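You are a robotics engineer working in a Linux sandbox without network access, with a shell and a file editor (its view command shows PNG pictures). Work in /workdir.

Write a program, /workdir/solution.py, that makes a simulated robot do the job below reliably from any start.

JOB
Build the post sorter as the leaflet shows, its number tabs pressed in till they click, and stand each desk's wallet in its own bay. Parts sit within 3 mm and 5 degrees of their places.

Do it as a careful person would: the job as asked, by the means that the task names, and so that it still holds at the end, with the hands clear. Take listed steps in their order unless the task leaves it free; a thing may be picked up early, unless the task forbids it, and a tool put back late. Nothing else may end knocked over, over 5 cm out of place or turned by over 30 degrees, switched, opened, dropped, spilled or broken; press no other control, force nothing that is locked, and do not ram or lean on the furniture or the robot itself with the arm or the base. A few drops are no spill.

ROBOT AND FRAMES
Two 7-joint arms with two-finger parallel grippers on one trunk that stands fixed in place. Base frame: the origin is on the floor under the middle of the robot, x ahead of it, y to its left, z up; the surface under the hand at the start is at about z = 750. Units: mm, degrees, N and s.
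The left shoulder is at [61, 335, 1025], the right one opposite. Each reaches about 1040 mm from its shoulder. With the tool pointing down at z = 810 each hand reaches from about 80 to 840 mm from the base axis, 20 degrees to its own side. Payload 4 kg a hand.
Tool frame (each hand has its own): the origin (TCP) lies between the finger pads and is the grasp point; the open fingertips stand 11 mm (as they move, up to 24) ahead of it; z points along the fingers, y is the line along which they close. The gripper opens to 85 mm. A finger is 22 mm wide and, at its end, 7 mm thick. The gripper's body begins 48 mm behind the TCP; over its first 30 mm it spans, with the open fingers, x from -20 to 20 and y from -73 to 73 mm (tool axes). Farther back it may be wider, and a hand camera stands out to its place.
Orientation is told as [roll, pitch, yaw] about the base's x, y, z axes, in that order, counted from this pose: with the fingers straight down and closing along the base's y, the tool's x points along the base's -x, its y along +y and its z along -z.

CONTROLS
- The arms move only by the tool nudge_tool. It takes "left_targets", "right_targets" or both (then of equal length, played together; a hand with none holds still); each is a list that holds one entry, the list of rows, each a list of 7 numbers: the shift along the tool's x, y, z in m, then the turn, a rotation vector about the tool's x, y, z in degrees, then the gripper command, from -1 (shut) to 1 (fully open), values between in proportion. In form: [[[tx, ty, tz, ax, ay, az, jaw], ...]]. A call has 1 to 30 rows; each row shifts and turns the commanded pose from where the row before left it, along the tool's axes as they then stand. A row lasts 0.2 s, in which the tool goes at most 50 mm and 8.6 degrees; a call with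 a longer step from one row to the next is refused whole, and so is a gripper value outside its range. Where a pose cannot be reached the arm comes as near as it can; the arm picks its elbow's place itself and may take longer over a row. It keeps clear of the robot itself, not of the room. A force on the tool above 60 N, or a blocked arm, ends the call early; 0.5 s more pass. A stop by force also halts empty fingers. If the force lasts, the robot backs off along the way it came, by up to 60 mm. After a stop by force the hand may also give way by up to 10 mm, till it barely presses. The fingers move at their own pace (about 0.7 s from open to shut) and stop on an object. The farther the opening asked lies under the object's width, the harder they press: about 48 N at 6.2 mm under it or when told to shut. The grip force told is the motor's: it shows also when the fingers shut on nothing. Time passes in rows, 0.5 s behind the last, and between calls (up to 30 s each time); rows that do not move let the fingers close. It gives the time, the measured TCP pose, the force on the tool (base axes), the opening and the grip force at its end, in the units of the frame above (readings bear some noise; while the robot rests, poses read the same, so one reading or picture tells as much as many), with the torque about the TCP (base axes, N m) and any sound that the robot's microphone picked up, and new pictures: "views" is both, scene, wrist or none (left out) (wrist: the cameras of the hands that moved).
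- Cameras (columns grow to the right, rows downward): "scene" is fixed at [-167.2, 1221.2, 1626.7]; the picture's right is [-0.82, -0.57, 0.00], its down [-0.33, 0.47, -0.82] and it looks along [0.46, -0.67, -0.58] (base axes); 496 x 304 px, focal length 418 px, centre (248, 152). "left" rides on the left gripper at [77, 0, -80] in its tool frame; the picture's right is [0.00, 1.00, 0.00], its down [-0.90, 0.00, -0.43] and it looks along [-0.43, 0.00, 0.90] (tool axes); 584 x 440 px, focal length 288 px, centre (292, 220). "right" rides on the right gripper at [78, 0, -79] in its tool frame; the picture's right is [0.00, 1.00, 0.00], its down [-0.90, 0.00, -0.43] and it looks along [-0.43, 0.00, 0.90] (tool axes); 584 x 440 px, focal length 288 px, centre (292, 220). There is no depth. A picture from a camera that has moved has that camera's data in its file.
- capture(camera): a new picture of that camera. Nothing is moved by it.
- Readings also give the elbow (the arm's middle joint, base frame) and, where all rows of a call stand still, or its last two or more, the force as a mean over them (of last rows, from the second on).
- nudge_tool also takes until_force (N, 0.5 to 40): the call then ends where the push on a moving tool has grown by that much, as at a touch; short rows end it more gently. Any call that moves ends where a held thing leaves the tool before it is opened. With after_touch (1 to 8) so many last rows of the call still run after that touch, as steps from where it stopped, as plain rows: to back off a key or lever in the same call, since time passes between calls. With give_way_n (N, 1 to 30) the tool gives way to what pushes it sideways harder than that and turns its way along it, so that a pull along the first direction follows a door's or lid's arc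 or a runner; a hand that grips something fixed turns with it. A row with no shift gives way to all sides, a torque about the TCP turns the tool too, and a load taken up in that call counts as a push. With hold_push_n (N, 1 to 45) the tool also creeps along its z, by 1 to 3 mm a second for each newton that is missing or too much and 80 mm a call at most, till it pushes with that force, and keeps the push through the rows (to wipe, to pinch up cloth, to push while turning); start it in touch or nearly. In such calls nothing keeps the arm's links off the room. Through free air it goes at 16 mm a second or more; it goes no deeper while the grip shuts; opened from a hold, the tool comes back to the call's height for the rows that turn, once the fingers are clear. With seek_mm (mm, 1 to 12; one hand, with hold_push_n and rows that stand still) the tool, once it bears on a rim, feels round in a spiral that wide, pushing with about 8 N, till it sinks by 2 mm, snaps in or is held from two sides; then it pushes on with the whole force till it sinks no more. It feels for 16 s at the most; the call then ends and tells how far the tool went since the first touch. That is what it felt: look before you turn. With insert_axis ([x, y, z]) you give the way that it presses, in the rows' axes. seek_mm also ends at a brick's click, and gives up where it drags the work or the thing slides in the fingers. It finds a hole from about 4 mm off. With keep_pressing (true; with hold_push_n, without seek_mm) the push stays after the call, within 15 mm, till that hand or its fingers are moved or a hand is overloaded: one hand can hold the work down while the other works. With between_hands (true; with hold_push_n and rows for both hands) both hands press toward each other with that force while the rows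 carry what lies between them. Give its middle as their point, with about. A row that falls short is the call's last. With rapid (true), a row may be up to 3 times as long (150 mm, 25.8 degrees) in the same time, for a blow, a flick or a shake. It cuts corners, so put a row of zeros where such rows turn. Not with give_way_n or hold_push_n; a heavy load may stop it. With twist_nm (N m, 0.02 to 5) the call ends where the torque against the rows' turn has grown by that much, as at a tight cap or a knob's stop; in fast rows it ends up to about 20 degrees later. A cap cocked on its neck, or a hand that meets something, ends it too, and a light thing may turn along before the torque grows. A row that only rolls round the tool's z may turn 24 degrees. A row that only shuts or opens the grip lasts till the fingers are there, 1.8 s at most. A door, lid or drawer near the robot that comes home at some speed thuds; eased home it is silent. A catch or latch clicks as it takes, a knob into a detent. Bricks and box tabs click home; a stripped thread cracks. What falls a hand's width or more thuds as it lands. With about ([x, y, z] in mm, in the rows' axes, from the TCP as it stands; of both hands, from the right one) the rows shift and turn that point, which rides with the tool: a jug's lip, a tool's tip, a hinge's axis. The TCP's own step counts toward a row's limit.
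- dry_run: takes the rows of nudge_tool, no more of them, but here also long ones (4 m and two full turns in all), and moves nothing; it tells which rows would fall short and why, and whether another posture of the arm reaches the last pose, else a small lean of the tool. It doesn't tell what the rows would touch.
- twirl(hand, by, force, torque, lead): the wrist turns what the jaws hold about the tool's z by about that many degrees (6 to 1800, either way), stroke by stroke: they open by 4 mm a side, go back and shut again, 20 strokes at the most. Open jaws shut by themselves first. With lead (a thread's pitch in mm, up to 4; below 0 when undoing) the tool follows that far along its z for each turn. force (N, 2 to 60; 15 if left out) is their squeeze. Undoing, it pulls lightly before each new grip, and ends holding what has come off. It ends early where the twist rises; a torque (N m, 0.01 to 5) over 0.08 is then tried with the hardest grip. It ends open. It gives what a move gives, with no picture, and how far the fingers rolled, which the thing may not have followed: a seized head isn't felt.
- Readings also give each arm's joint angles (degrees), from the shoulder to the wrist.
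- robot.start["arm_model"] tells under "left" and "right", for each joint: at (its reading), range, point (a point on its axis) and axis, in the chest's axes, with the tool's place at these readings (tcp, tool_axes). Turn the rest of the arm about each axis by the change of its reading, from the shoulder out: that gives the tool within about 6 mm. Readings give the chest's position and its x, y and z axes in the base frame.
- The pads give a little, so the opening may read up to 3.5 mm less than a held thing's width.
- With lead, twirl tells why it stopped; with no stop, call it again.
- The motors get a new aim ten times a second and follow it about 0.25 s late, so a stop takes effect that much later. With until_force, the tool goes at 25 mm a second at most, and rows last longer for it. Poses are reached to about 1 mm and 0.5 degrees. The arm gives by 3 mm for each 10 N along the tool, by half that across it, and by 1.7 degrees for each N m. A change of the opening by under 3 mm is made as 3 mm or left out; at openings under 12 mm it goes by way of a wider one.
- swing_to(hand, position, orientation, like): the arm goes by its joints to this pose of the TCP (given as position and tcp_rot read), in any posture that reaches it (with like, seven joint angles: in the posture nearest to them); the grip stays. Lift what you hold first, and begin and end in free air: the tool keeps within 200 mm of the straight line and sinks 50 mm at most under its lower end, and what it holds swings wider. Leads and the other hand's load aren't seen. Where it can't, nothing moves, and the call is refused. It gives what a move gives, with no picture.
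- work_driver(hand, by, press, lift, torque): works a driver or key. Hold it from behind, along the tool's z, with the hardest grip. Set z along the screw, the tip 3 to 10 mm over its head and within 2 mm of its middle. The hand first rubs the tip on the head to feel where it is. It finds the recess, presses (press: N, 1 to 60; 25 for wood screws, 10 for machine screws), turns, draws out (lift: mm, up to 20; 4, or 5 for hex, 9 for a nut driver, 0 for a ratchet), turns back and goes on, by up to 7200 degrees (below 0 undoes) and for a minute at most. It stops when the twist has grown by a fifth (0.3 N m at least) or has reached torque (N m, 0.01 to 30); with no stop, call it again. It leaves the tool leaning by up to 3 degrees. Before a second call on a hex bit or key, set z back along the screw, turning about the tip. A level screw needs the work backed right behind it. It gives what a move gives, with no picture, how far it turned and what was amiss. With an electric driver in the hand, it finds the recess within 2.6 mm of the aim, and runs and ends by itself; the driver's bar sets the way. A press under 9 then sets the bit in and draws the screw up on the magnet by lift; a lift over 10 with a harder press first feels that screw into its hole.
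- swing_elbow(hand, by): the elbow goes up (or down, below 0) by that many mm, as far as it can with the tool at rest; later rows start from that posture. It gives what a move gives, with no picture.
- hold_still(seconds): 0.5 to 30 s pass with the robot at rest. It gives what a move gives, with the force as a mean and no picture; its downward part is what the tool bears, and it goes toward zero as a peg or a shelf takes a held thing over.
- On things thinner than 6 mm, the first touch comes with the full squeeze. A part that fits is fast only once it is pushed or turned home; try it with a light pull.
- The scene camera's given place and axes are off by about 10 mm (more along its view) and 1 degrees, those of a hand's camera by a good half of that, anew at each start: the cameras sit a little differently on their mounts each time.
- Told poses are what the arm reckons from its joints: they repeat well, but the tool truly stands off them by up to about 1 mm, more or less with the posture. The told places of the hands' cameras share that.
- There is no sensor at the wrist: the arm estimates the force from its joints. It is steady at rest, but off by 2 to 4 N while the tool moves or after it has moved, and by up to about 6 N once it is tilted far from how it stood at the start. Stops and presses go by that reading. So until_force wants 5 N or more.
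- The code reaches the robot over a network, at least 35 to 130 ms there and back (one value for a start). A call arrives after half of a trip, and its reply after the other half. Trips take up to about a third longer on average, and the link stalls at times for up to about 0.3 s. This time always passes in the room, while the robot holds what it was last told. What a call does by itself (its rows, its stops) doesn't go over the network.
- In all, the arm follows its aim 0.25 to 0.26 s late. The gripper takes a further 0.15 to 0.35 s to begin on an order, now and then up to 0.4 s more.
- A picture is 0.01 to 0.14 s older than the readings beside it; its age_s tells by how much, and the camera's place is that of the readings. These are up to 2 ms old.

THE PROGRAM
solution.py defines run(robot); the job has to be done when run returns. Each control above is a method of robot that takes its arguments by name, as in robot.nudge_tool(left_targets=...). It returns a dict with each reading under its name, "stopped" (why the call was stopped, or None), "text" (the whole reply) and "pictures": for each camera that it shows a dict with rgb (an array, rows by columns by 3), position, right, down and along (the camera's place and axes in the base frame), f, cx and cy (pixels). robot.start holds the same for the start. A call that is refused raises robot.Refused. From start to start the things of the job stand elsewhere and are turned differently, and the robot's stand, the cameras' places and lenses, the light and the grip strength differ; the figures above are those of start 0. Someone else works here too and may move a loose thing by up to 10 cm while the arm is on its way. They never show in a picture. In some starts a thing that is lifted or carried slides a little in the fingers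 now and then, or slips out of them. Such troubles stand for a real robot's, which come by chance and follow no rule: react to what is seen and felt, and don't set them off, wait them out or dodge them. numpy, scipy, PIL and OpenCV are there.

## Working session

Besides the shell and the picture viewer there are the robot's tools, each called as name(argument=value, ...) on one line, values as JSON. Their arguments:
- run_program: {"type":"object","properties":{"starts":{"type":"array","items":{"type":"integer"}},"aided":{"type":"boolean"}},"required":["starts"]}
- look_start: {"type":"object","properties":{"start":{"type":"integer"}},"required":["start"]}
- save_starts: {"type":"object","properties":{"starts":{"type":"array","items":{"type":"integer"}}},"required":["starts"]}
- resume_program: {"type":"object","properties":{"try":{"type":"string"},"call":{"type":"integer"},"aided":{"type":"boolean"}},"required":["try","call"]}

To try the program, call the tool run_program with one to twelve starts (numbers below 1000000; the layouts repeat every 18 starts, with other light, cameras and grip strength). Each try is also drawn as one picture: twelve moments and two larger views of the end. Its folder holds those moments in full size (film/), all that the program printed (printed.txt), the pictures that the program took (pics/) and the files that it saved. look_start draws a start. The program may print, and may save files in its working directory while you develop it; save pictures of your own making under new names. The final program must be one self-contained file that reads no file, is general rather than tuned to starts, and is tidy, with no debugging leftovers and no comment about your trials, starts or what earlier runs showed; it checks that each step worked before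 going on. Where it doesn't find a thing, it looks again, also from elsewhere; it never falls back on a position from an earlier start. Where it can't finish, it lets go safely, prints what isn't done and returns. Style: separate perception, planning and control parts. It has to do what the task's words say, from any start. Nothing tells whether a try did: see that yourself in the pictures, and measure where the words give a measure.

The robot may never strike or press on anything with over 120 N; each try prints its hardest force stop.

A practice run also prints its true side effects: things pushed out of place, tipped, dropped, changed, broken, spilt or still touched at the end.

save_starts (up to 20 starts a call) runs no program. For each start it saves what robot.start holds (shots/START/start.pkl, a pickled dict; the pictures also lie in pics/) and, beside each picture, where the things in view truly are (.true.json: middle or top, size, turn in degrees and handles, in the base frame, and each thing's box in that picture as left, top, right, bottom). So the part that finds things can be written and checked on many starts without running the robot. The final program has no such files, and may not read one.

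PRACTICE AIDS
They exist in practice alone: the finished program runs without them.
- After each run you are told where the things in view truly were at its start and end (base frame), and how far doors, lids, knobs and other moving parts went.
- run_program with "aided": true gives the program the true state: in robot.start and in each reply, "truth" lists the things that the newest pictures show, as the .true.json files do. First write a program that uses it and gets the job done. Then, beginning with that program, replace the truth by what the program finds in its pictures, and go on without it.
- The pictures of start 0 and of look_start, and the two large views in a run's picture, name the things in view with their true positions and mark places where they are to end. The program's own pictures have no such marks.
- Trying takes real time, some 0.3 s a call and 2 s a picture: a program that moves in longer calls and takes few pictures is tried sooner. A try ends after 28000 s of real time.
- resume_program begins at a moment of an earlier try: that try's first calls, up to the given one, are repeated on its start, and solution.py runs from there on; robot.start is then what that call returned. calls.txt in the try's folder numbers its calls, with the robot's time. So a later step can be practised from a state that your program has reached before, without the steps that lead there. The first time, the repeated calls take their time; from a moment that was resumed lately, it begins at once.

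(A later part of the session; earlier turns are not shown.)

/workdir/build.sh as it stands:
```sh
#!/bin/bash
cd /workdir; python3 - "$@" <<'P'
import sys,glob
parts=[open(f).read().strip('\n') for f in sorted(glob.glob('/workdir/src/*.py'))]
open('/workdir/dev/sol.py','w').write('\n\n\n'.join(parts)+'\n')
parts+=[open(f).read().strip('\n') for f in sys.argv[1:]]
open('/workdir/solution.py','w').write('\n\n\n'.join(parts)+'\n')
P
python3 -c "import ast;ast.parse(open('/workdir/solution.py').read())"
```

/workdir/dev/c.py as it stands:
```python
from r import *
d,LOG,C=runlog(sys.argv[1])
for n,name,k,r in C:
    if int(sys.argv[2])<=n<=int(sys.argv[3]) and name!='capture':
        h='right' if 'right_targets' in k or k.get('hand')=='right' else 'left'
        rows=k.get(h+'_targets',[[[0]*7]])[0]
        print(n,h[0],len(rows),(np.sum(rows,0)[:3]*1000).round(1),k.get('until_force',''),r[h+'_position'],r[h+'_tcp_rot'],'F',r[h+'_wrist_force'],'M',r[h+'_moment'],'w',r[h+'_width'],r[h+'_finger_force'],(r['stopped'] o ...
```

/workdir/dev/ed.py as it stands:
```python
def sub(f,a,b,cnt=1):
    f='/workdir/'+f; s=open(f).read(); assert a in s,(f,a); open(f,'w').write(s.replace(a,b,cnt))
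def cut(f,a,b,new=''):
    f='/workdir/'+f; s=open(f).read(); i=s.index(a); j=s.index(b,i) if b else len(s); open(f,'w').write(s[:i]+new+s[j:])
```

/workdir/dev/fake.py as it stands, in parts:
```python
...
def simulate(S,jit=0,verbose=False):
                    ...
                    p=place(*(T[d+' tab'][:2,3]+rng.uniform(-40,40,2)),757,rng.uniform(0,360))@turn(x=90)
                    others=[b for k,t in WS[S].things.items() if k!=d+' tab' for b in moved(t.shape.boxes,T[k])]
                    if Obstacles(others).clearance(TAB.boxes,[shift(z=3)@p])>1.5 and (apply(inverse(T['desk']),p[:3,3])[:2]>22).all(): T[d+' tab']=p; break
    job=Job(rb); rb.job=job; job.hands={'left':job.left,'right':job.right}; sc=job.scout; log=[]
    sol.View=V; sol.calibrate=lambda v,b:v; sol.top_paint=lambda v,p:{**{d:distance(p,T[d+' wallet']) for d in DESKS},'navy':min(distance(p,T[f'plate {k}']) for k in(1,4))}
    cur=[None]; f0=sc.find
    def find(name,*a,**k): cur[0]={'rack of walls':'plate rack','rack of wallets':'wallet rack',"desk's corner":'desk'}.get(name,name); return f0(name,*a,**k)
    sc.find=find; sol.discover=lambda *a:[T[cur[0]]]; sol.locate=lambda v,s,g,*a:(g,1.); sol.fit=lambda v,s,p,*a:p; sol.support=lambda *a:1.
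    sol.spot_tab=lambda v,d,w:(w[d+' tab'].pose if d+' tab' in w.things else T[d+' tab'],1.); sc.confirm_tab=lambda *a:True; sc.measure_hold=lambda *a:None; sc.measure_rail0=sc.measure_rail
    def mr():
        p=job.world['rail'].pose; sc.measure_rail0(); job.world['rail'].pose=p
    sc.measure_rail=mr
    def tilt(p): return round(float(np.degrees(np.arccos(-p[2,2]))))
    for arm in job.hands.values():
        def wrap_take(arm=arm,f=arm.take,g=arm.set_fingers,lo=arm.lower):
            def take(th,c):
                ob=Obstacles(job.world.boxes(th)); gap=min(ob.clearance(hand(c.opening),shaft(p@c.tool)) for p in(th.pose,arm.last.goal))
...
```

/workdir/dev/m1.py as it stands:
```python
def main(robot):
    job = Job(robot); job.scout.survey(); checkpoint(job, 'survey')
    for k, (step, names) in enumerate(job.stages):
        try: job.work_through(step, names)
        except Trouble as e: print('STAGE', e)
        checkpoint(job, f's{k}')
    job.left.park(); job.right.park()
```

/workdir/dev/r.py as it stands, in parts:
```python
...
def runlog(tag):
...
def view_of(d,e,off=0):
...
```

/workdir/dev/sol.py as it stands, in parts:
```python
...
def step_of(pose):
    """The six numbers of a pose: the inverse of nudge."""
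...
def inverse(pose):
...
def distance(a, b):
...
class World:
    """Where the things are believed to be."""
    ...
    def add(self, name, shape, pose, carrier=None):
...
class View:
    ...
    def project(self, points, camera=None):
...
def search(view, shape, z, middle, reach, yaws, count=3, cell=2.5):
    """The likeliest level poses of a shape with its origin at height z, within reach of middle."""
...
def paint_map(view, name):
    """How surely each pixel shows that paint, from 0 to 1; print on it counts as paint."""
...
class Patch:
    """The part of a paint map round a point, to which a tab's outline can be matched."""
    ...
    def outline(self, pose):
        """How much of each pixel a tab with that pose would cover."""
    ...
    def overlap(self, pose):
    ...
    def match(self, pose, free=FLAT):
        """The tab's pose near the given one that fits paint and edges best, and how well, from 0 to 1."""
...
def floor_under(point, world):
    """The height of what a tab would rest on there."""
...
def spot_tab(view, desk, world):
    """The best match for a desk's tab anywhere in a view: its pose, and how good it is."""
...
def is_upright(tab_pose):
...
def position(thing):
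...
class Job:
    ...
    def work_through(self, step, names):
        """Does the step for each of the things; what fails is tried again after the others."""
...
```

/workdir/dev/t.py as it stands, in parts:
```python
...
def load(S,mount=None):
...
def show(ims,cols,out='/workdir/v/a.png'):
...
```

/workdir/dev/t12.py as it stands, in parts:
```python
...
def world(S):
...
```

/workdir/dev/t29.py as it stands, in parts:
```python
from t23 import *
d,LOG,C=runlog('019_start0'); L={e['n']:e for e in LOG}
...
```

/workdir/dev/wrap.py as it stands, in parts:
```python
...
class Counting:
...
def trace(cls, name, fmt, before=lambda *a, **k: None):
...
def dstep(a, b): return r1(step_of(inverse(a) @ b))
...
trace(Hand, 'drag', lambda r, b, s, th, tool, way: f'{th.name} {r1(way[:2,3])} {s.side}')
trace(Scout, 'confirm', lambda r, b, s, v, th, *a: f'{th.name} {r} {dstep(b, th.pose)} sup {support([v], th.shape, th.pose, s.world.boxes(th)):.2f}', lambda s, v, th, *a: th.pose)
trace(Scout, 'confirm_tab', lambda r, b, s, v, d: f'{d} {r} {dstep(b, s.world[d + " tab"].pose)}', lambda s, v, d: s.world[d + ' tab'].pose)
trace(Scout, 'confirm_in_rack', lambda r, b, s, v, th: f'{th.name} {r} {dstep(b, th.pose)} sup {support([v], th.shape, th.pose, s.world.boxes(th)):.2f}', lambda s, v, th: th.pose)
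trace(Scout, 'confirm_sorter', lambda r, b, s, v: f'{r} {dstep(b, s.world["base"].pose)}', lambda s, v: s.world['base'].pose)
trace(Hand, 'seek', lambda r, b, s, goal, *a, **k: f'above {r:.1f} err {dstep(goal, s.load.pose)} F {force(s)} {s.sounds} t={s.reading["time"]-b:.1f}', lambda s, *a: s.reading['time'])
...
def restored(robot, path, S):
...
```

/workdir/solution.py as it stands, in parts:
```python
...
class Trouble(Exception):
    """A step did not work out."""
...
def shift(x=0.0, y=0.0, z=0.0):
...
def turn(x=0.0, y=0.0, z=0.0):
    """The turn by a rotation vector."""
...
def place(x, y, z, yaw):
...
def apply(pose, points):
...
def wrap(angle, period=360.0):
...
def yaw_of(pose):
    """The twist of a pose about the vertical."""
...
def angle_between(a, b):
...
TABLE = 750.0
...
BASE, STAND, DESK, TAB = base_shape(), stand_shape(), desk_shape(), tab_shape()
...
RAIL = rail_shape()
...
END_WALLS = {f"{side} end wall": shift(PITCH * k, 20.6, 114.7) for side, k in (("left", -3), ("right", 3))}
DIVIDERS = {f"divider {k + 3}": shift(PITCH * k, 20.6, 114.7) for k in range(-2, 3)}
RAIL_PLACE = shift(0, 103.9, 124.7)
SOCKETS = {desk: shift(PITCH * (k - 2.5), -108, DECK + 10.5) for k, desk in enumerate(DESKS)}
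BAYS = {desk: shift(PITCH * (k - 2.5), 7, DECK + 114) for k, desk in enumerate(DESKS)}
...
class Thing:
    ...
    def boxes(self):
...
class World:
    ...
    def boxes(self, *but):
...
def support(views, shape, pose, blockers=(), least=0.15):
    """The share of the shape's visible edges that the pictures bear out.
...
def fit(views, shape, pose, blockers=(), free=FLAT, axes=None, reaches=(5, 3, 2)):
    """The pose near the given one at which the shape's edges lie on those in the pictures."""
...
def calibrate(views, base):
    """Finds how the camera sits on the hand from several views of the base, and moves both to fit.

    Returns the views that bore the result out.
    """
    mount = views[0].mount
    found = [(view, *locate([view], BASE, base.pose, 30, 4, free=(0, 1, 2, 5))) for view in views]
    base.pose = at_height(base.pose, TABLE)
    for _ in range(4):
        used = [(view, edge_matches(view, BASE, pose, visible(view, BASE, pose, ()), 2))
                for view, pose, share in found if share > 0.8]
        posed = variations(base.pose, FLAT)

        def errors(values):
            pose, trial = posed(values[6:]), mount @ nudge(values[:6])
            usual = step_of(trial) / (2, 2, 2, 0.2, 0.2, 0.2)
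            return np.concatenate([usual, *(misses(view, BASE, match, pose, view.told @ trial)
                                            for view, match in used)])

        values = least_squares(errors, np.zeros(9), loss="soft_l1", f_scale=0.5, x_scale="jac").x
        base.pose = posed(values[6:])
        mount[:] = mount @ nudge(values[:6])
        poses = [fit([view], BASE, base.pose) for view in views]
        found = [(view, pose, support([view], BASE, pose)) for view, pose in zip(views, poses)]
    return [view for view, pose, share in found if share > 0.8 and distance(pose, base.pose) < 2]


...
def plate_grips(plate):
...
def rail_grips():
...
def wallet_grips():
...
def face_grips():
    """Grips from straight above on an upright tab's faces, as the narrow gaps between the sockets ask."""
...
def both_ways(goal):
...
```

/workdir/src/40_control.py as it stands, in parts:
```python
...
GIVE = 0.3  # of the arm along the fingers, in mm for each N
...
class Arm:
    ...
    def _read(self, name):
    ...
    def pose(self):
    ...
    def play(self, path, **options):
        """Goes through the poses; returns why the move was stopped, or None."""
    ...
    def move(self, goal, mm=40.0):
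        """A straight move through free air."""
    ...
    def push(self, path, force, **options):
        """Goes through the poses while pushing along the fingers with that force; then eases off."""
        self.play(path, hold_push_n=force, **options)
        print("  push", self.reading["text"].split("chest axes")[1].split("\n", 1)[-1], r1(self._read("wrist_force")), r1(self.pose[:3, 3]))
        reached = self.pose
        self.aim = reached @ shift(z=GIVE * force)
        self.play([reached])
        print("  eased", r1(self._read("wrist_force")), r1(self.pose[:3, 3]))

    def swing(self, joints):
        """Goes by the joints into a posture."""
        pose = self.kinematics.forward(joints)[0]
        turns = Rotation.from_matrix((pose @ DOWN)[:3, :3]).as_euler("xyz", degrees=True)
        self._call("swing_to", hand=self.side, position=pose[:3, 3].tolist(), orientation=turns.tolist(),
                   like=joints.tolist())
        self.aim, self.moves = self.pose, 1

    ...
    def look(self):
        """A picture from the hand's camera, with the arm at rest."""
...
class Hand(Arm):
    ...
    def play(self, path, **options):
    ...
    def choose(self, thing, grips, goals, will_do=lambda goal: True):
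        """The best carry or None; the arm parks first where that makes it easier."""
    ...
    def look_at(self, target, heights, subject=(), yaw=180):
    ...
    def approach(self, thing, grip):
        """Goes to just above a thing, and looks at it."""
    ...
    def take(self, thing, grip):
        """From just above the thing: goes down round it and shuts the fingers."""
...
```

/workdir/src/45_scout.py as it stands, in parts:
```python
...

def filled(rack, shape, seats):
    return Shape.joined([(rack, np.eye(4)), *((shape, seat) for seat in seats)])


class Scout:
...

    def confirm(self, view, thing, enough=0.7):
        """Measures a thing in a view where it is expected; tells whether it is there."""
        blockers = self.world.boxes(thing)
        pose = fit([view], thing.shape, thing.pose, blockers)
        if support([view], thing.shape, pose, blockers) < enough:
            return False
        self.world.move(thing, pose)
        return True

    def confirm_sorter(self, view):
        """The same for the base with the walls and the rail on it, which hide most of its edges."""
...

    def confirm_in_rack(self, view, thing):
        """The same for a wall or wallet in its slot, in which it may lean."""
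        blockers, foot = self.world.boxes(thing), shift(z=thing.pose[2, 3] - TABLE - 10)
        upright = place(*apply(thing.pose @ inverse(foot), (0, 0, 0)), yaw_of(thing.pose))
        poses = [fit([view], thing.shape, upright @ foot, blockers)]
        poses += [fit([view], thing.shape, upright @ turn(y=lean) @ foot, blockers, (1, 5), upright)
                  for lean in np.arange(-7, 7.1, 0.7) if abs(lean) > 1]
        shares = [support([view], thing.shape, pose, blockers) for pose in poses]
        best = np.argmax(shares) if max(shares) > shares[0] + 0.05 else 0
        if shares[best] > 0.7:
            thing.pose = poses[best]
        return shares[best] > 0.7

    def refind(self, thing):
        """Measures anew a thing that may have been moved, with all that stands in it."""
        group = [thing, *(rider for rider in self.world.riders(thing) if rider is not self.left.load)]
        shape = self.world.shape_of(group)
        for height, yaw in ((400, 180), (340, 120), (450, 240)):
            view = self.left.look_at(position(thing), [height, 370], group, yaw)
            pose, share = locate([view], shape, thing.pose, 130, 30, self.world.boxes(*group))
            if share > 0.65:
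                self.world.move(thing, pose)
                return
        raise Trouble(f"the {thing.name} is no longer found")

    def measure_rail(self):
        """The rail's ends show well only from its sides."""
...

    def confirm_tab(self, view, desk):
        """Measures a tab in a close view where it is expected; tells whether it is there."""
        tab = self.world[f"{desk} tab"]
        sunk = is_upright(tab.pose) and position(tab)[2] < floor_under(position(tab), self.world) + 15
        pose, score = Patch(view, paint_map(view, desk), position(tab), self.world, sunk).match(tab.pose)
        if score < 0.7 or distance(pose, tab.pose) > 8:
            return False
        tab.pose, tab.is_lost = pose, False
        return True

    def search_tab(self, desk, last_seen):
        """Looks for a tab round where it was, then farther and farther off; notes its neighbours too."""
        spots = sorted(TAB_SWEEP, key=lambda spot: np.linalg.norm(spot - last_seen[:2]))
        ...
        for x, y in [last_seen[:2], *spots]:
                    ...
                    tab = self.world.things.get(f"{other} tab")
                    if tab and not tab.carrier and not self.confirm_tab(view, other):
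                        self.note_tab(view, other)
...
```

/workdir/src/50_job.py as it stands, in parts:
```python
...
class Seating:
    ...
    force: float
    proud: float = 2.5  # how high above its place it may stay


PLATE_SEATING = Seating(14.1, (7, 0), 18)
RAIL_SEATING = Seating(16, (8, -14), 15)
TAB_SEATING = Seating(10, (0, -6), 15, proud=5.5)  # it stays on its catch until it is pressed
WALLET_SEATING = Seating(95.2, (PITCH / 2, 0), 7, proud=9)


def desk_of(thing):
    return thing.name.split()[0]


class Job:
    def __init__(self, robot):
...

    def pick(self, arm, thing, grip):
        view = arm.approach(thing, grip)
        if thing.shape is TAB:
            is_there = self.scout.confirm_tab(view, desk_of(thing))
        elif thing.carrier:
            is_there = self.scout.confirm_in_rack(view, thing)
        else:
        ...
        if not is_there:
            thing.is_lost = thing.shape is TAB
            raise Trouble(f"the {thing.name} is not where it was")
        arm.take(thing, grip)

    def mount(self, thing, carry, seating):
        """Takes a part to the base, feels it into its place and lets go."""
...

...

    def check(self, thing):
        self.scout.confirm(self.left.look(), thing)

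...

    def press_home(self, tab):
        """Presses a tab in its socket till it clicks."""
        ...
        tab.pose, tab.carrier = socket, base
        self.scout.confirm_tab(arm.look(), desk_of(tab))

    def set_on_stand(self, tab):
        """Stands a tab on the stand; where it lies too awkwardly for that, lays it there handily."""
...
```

```bash
cd /workdir && cat >> dev/wrap.py <<'P'
def resumed(robot, pattern):
    import glob, re
    def miss(f):
        a = pickle.load(open(f, 'rb'))[1]['arms']
        return sum(np.linalg.norm(a[h]['aim'][:3, 3] - robot.start[h + '_position']) for h in a)
    f = min(glob.glob('/workdir/runs/' + pattern), key=miss); print('==', f, miss(f))
    return restored(robot, f, int(re.search(r'start(\d+)', f)[1]) % 18)
P
cat > dev/m2.py <<'P'
def main(robot):
    job = resumed(robot, '019_start*/ck_survey.pkl'); Counting.limit = 560
    step, names = job.stages[3]
    job.work_through(step, names[::-1])
P
./build.sh dev/wrap.py dev/m2.py
```

```text
(no output)
```

resume_program(try="019_start0", call=62)

```text
start 0: the program ran to its end; ended at 560 s after 236 calls; force stops 0; side effects: none; picture: runs/020_start0/film.png
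truly, at the start (base frame, mm): sorter base middle [463.0, 272.0, 766.0], turned -96.0 degrees; bay divider middle [543.0, 659.0, 809.0], turned -109.0 degrees; end wall middle [532.0, 628.0, 809.0], turned -109.0 degrees; bay divider middle [521.0, 597.0, 809.0], turned -109.0 degrees; bay divider middle [510.0, 566.0, 809.0], turned -109.0 degrees; end wall middle [500.0, 534.0, 809.0], turned -109.0 degrees; bay divider middle [489.0, 503.0, 809.0], turned -109.0 degrees; bay divider middle [478.0, 472.0, 809.0], turned -109.0 degrees; comb rail middle [305.0, 543.0, 763.0], turned -91.0 degrees; red post wallet middle [518.0, -39.0, 811.0], turned -93.0 degrees; orange post wallet middle [514.0, -115.0, 811.0], turned -93.0 degrees; yellow post wallet middle [525.0, 75.0, 811.0], turned -93.0 degrees; green post wallet middle [516.0, -77.0, 811.0], turned -93.0 degrees; blue post wallet middle [522.0, 37.0, 811.0], turned -93.0 degrees; purple post wallet middle [520.0, -1.0, 811.0], turned -93.0 degrees; red number tab middle [435.0, -204.0, 757.0], turned -156.0 degrees
truly, at the end (base frame, mm): sorter base middle [463.0, 272.0, 766.0], turned -96.0 degrees; bay divider middle [543.0, 659.0, 809.0], turned -109.0 degrees; end wall middle [532.0, 628.0, 809.0], turned -109.0 degrees; bay divider middle [521.0, 597.0, 809.0], turned -109.0 degrees; bay divider middle [510.0, 566.0, 809.0], turned -109.0 degrees; end wall middle [500.0, 534.0, 809.0], turned -109.0 degrees; bay divider middle [489.0, 503.0, 809.0], turned -109.0 degrees; bay divider middle [478.0, 472.0, 809.0], turned -109.0 degrees; comb rail middle [305.0, 543.0, 763.0], turned -91.0 degrees; red post wallet middle [518.0, -39.0, 811.0], turned -93.0 degrees; orange post wallet middle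 [514.0, -115.0, 811.0], turned -93.0 degrees; yellow post wallet middle [525.0, 75.0, 811.0], turned -93.0 degrees; green post wallet middle [516.0, -77.0, 811.0], turned -93.0 degrees; blue post wallet middle [522.0, 37.0, 811.0], turned -93.0 degrees; purple post wallet middle [520.0, -1.0, 811.0], turned -93.0 degrees; red number tab middle [435.0, -204.0, 757.0], turned -156.0 degrees
options)
  File "solution.py", line 1888, in _played
    r = _play(self, path, **k); AIMS.append((Counting.n, self.side, self.aim, self.pose, self.joints, path)); return r
  File "solution.py", line 1225, in play
    stopped = self._call("nudge_tool", **{f"{self.side}_targets": [self._rows(part)]}, **options)
  File "solution.py", line 1206, in _call
    self.reading = getattr(self.robot, control)(**arguments)
                   ~~~~~~~~~~~~~~~~~~~~~~~~~~~~^^^^^^^^^^^^^
  File "solution.py", line 1872, in g
    if r.get('time', 0) > Counting.limit: raise RuntimeError('dev time limit')
                                          ^^^^^^^^^^^^^^^^^^^^^^^^^^^^^^^^^^^^
RuntimeError: dev time limit

real 461 calls 298 {'nudge_tool': 391, 'swing_to': 25, 'capture': 14}
```

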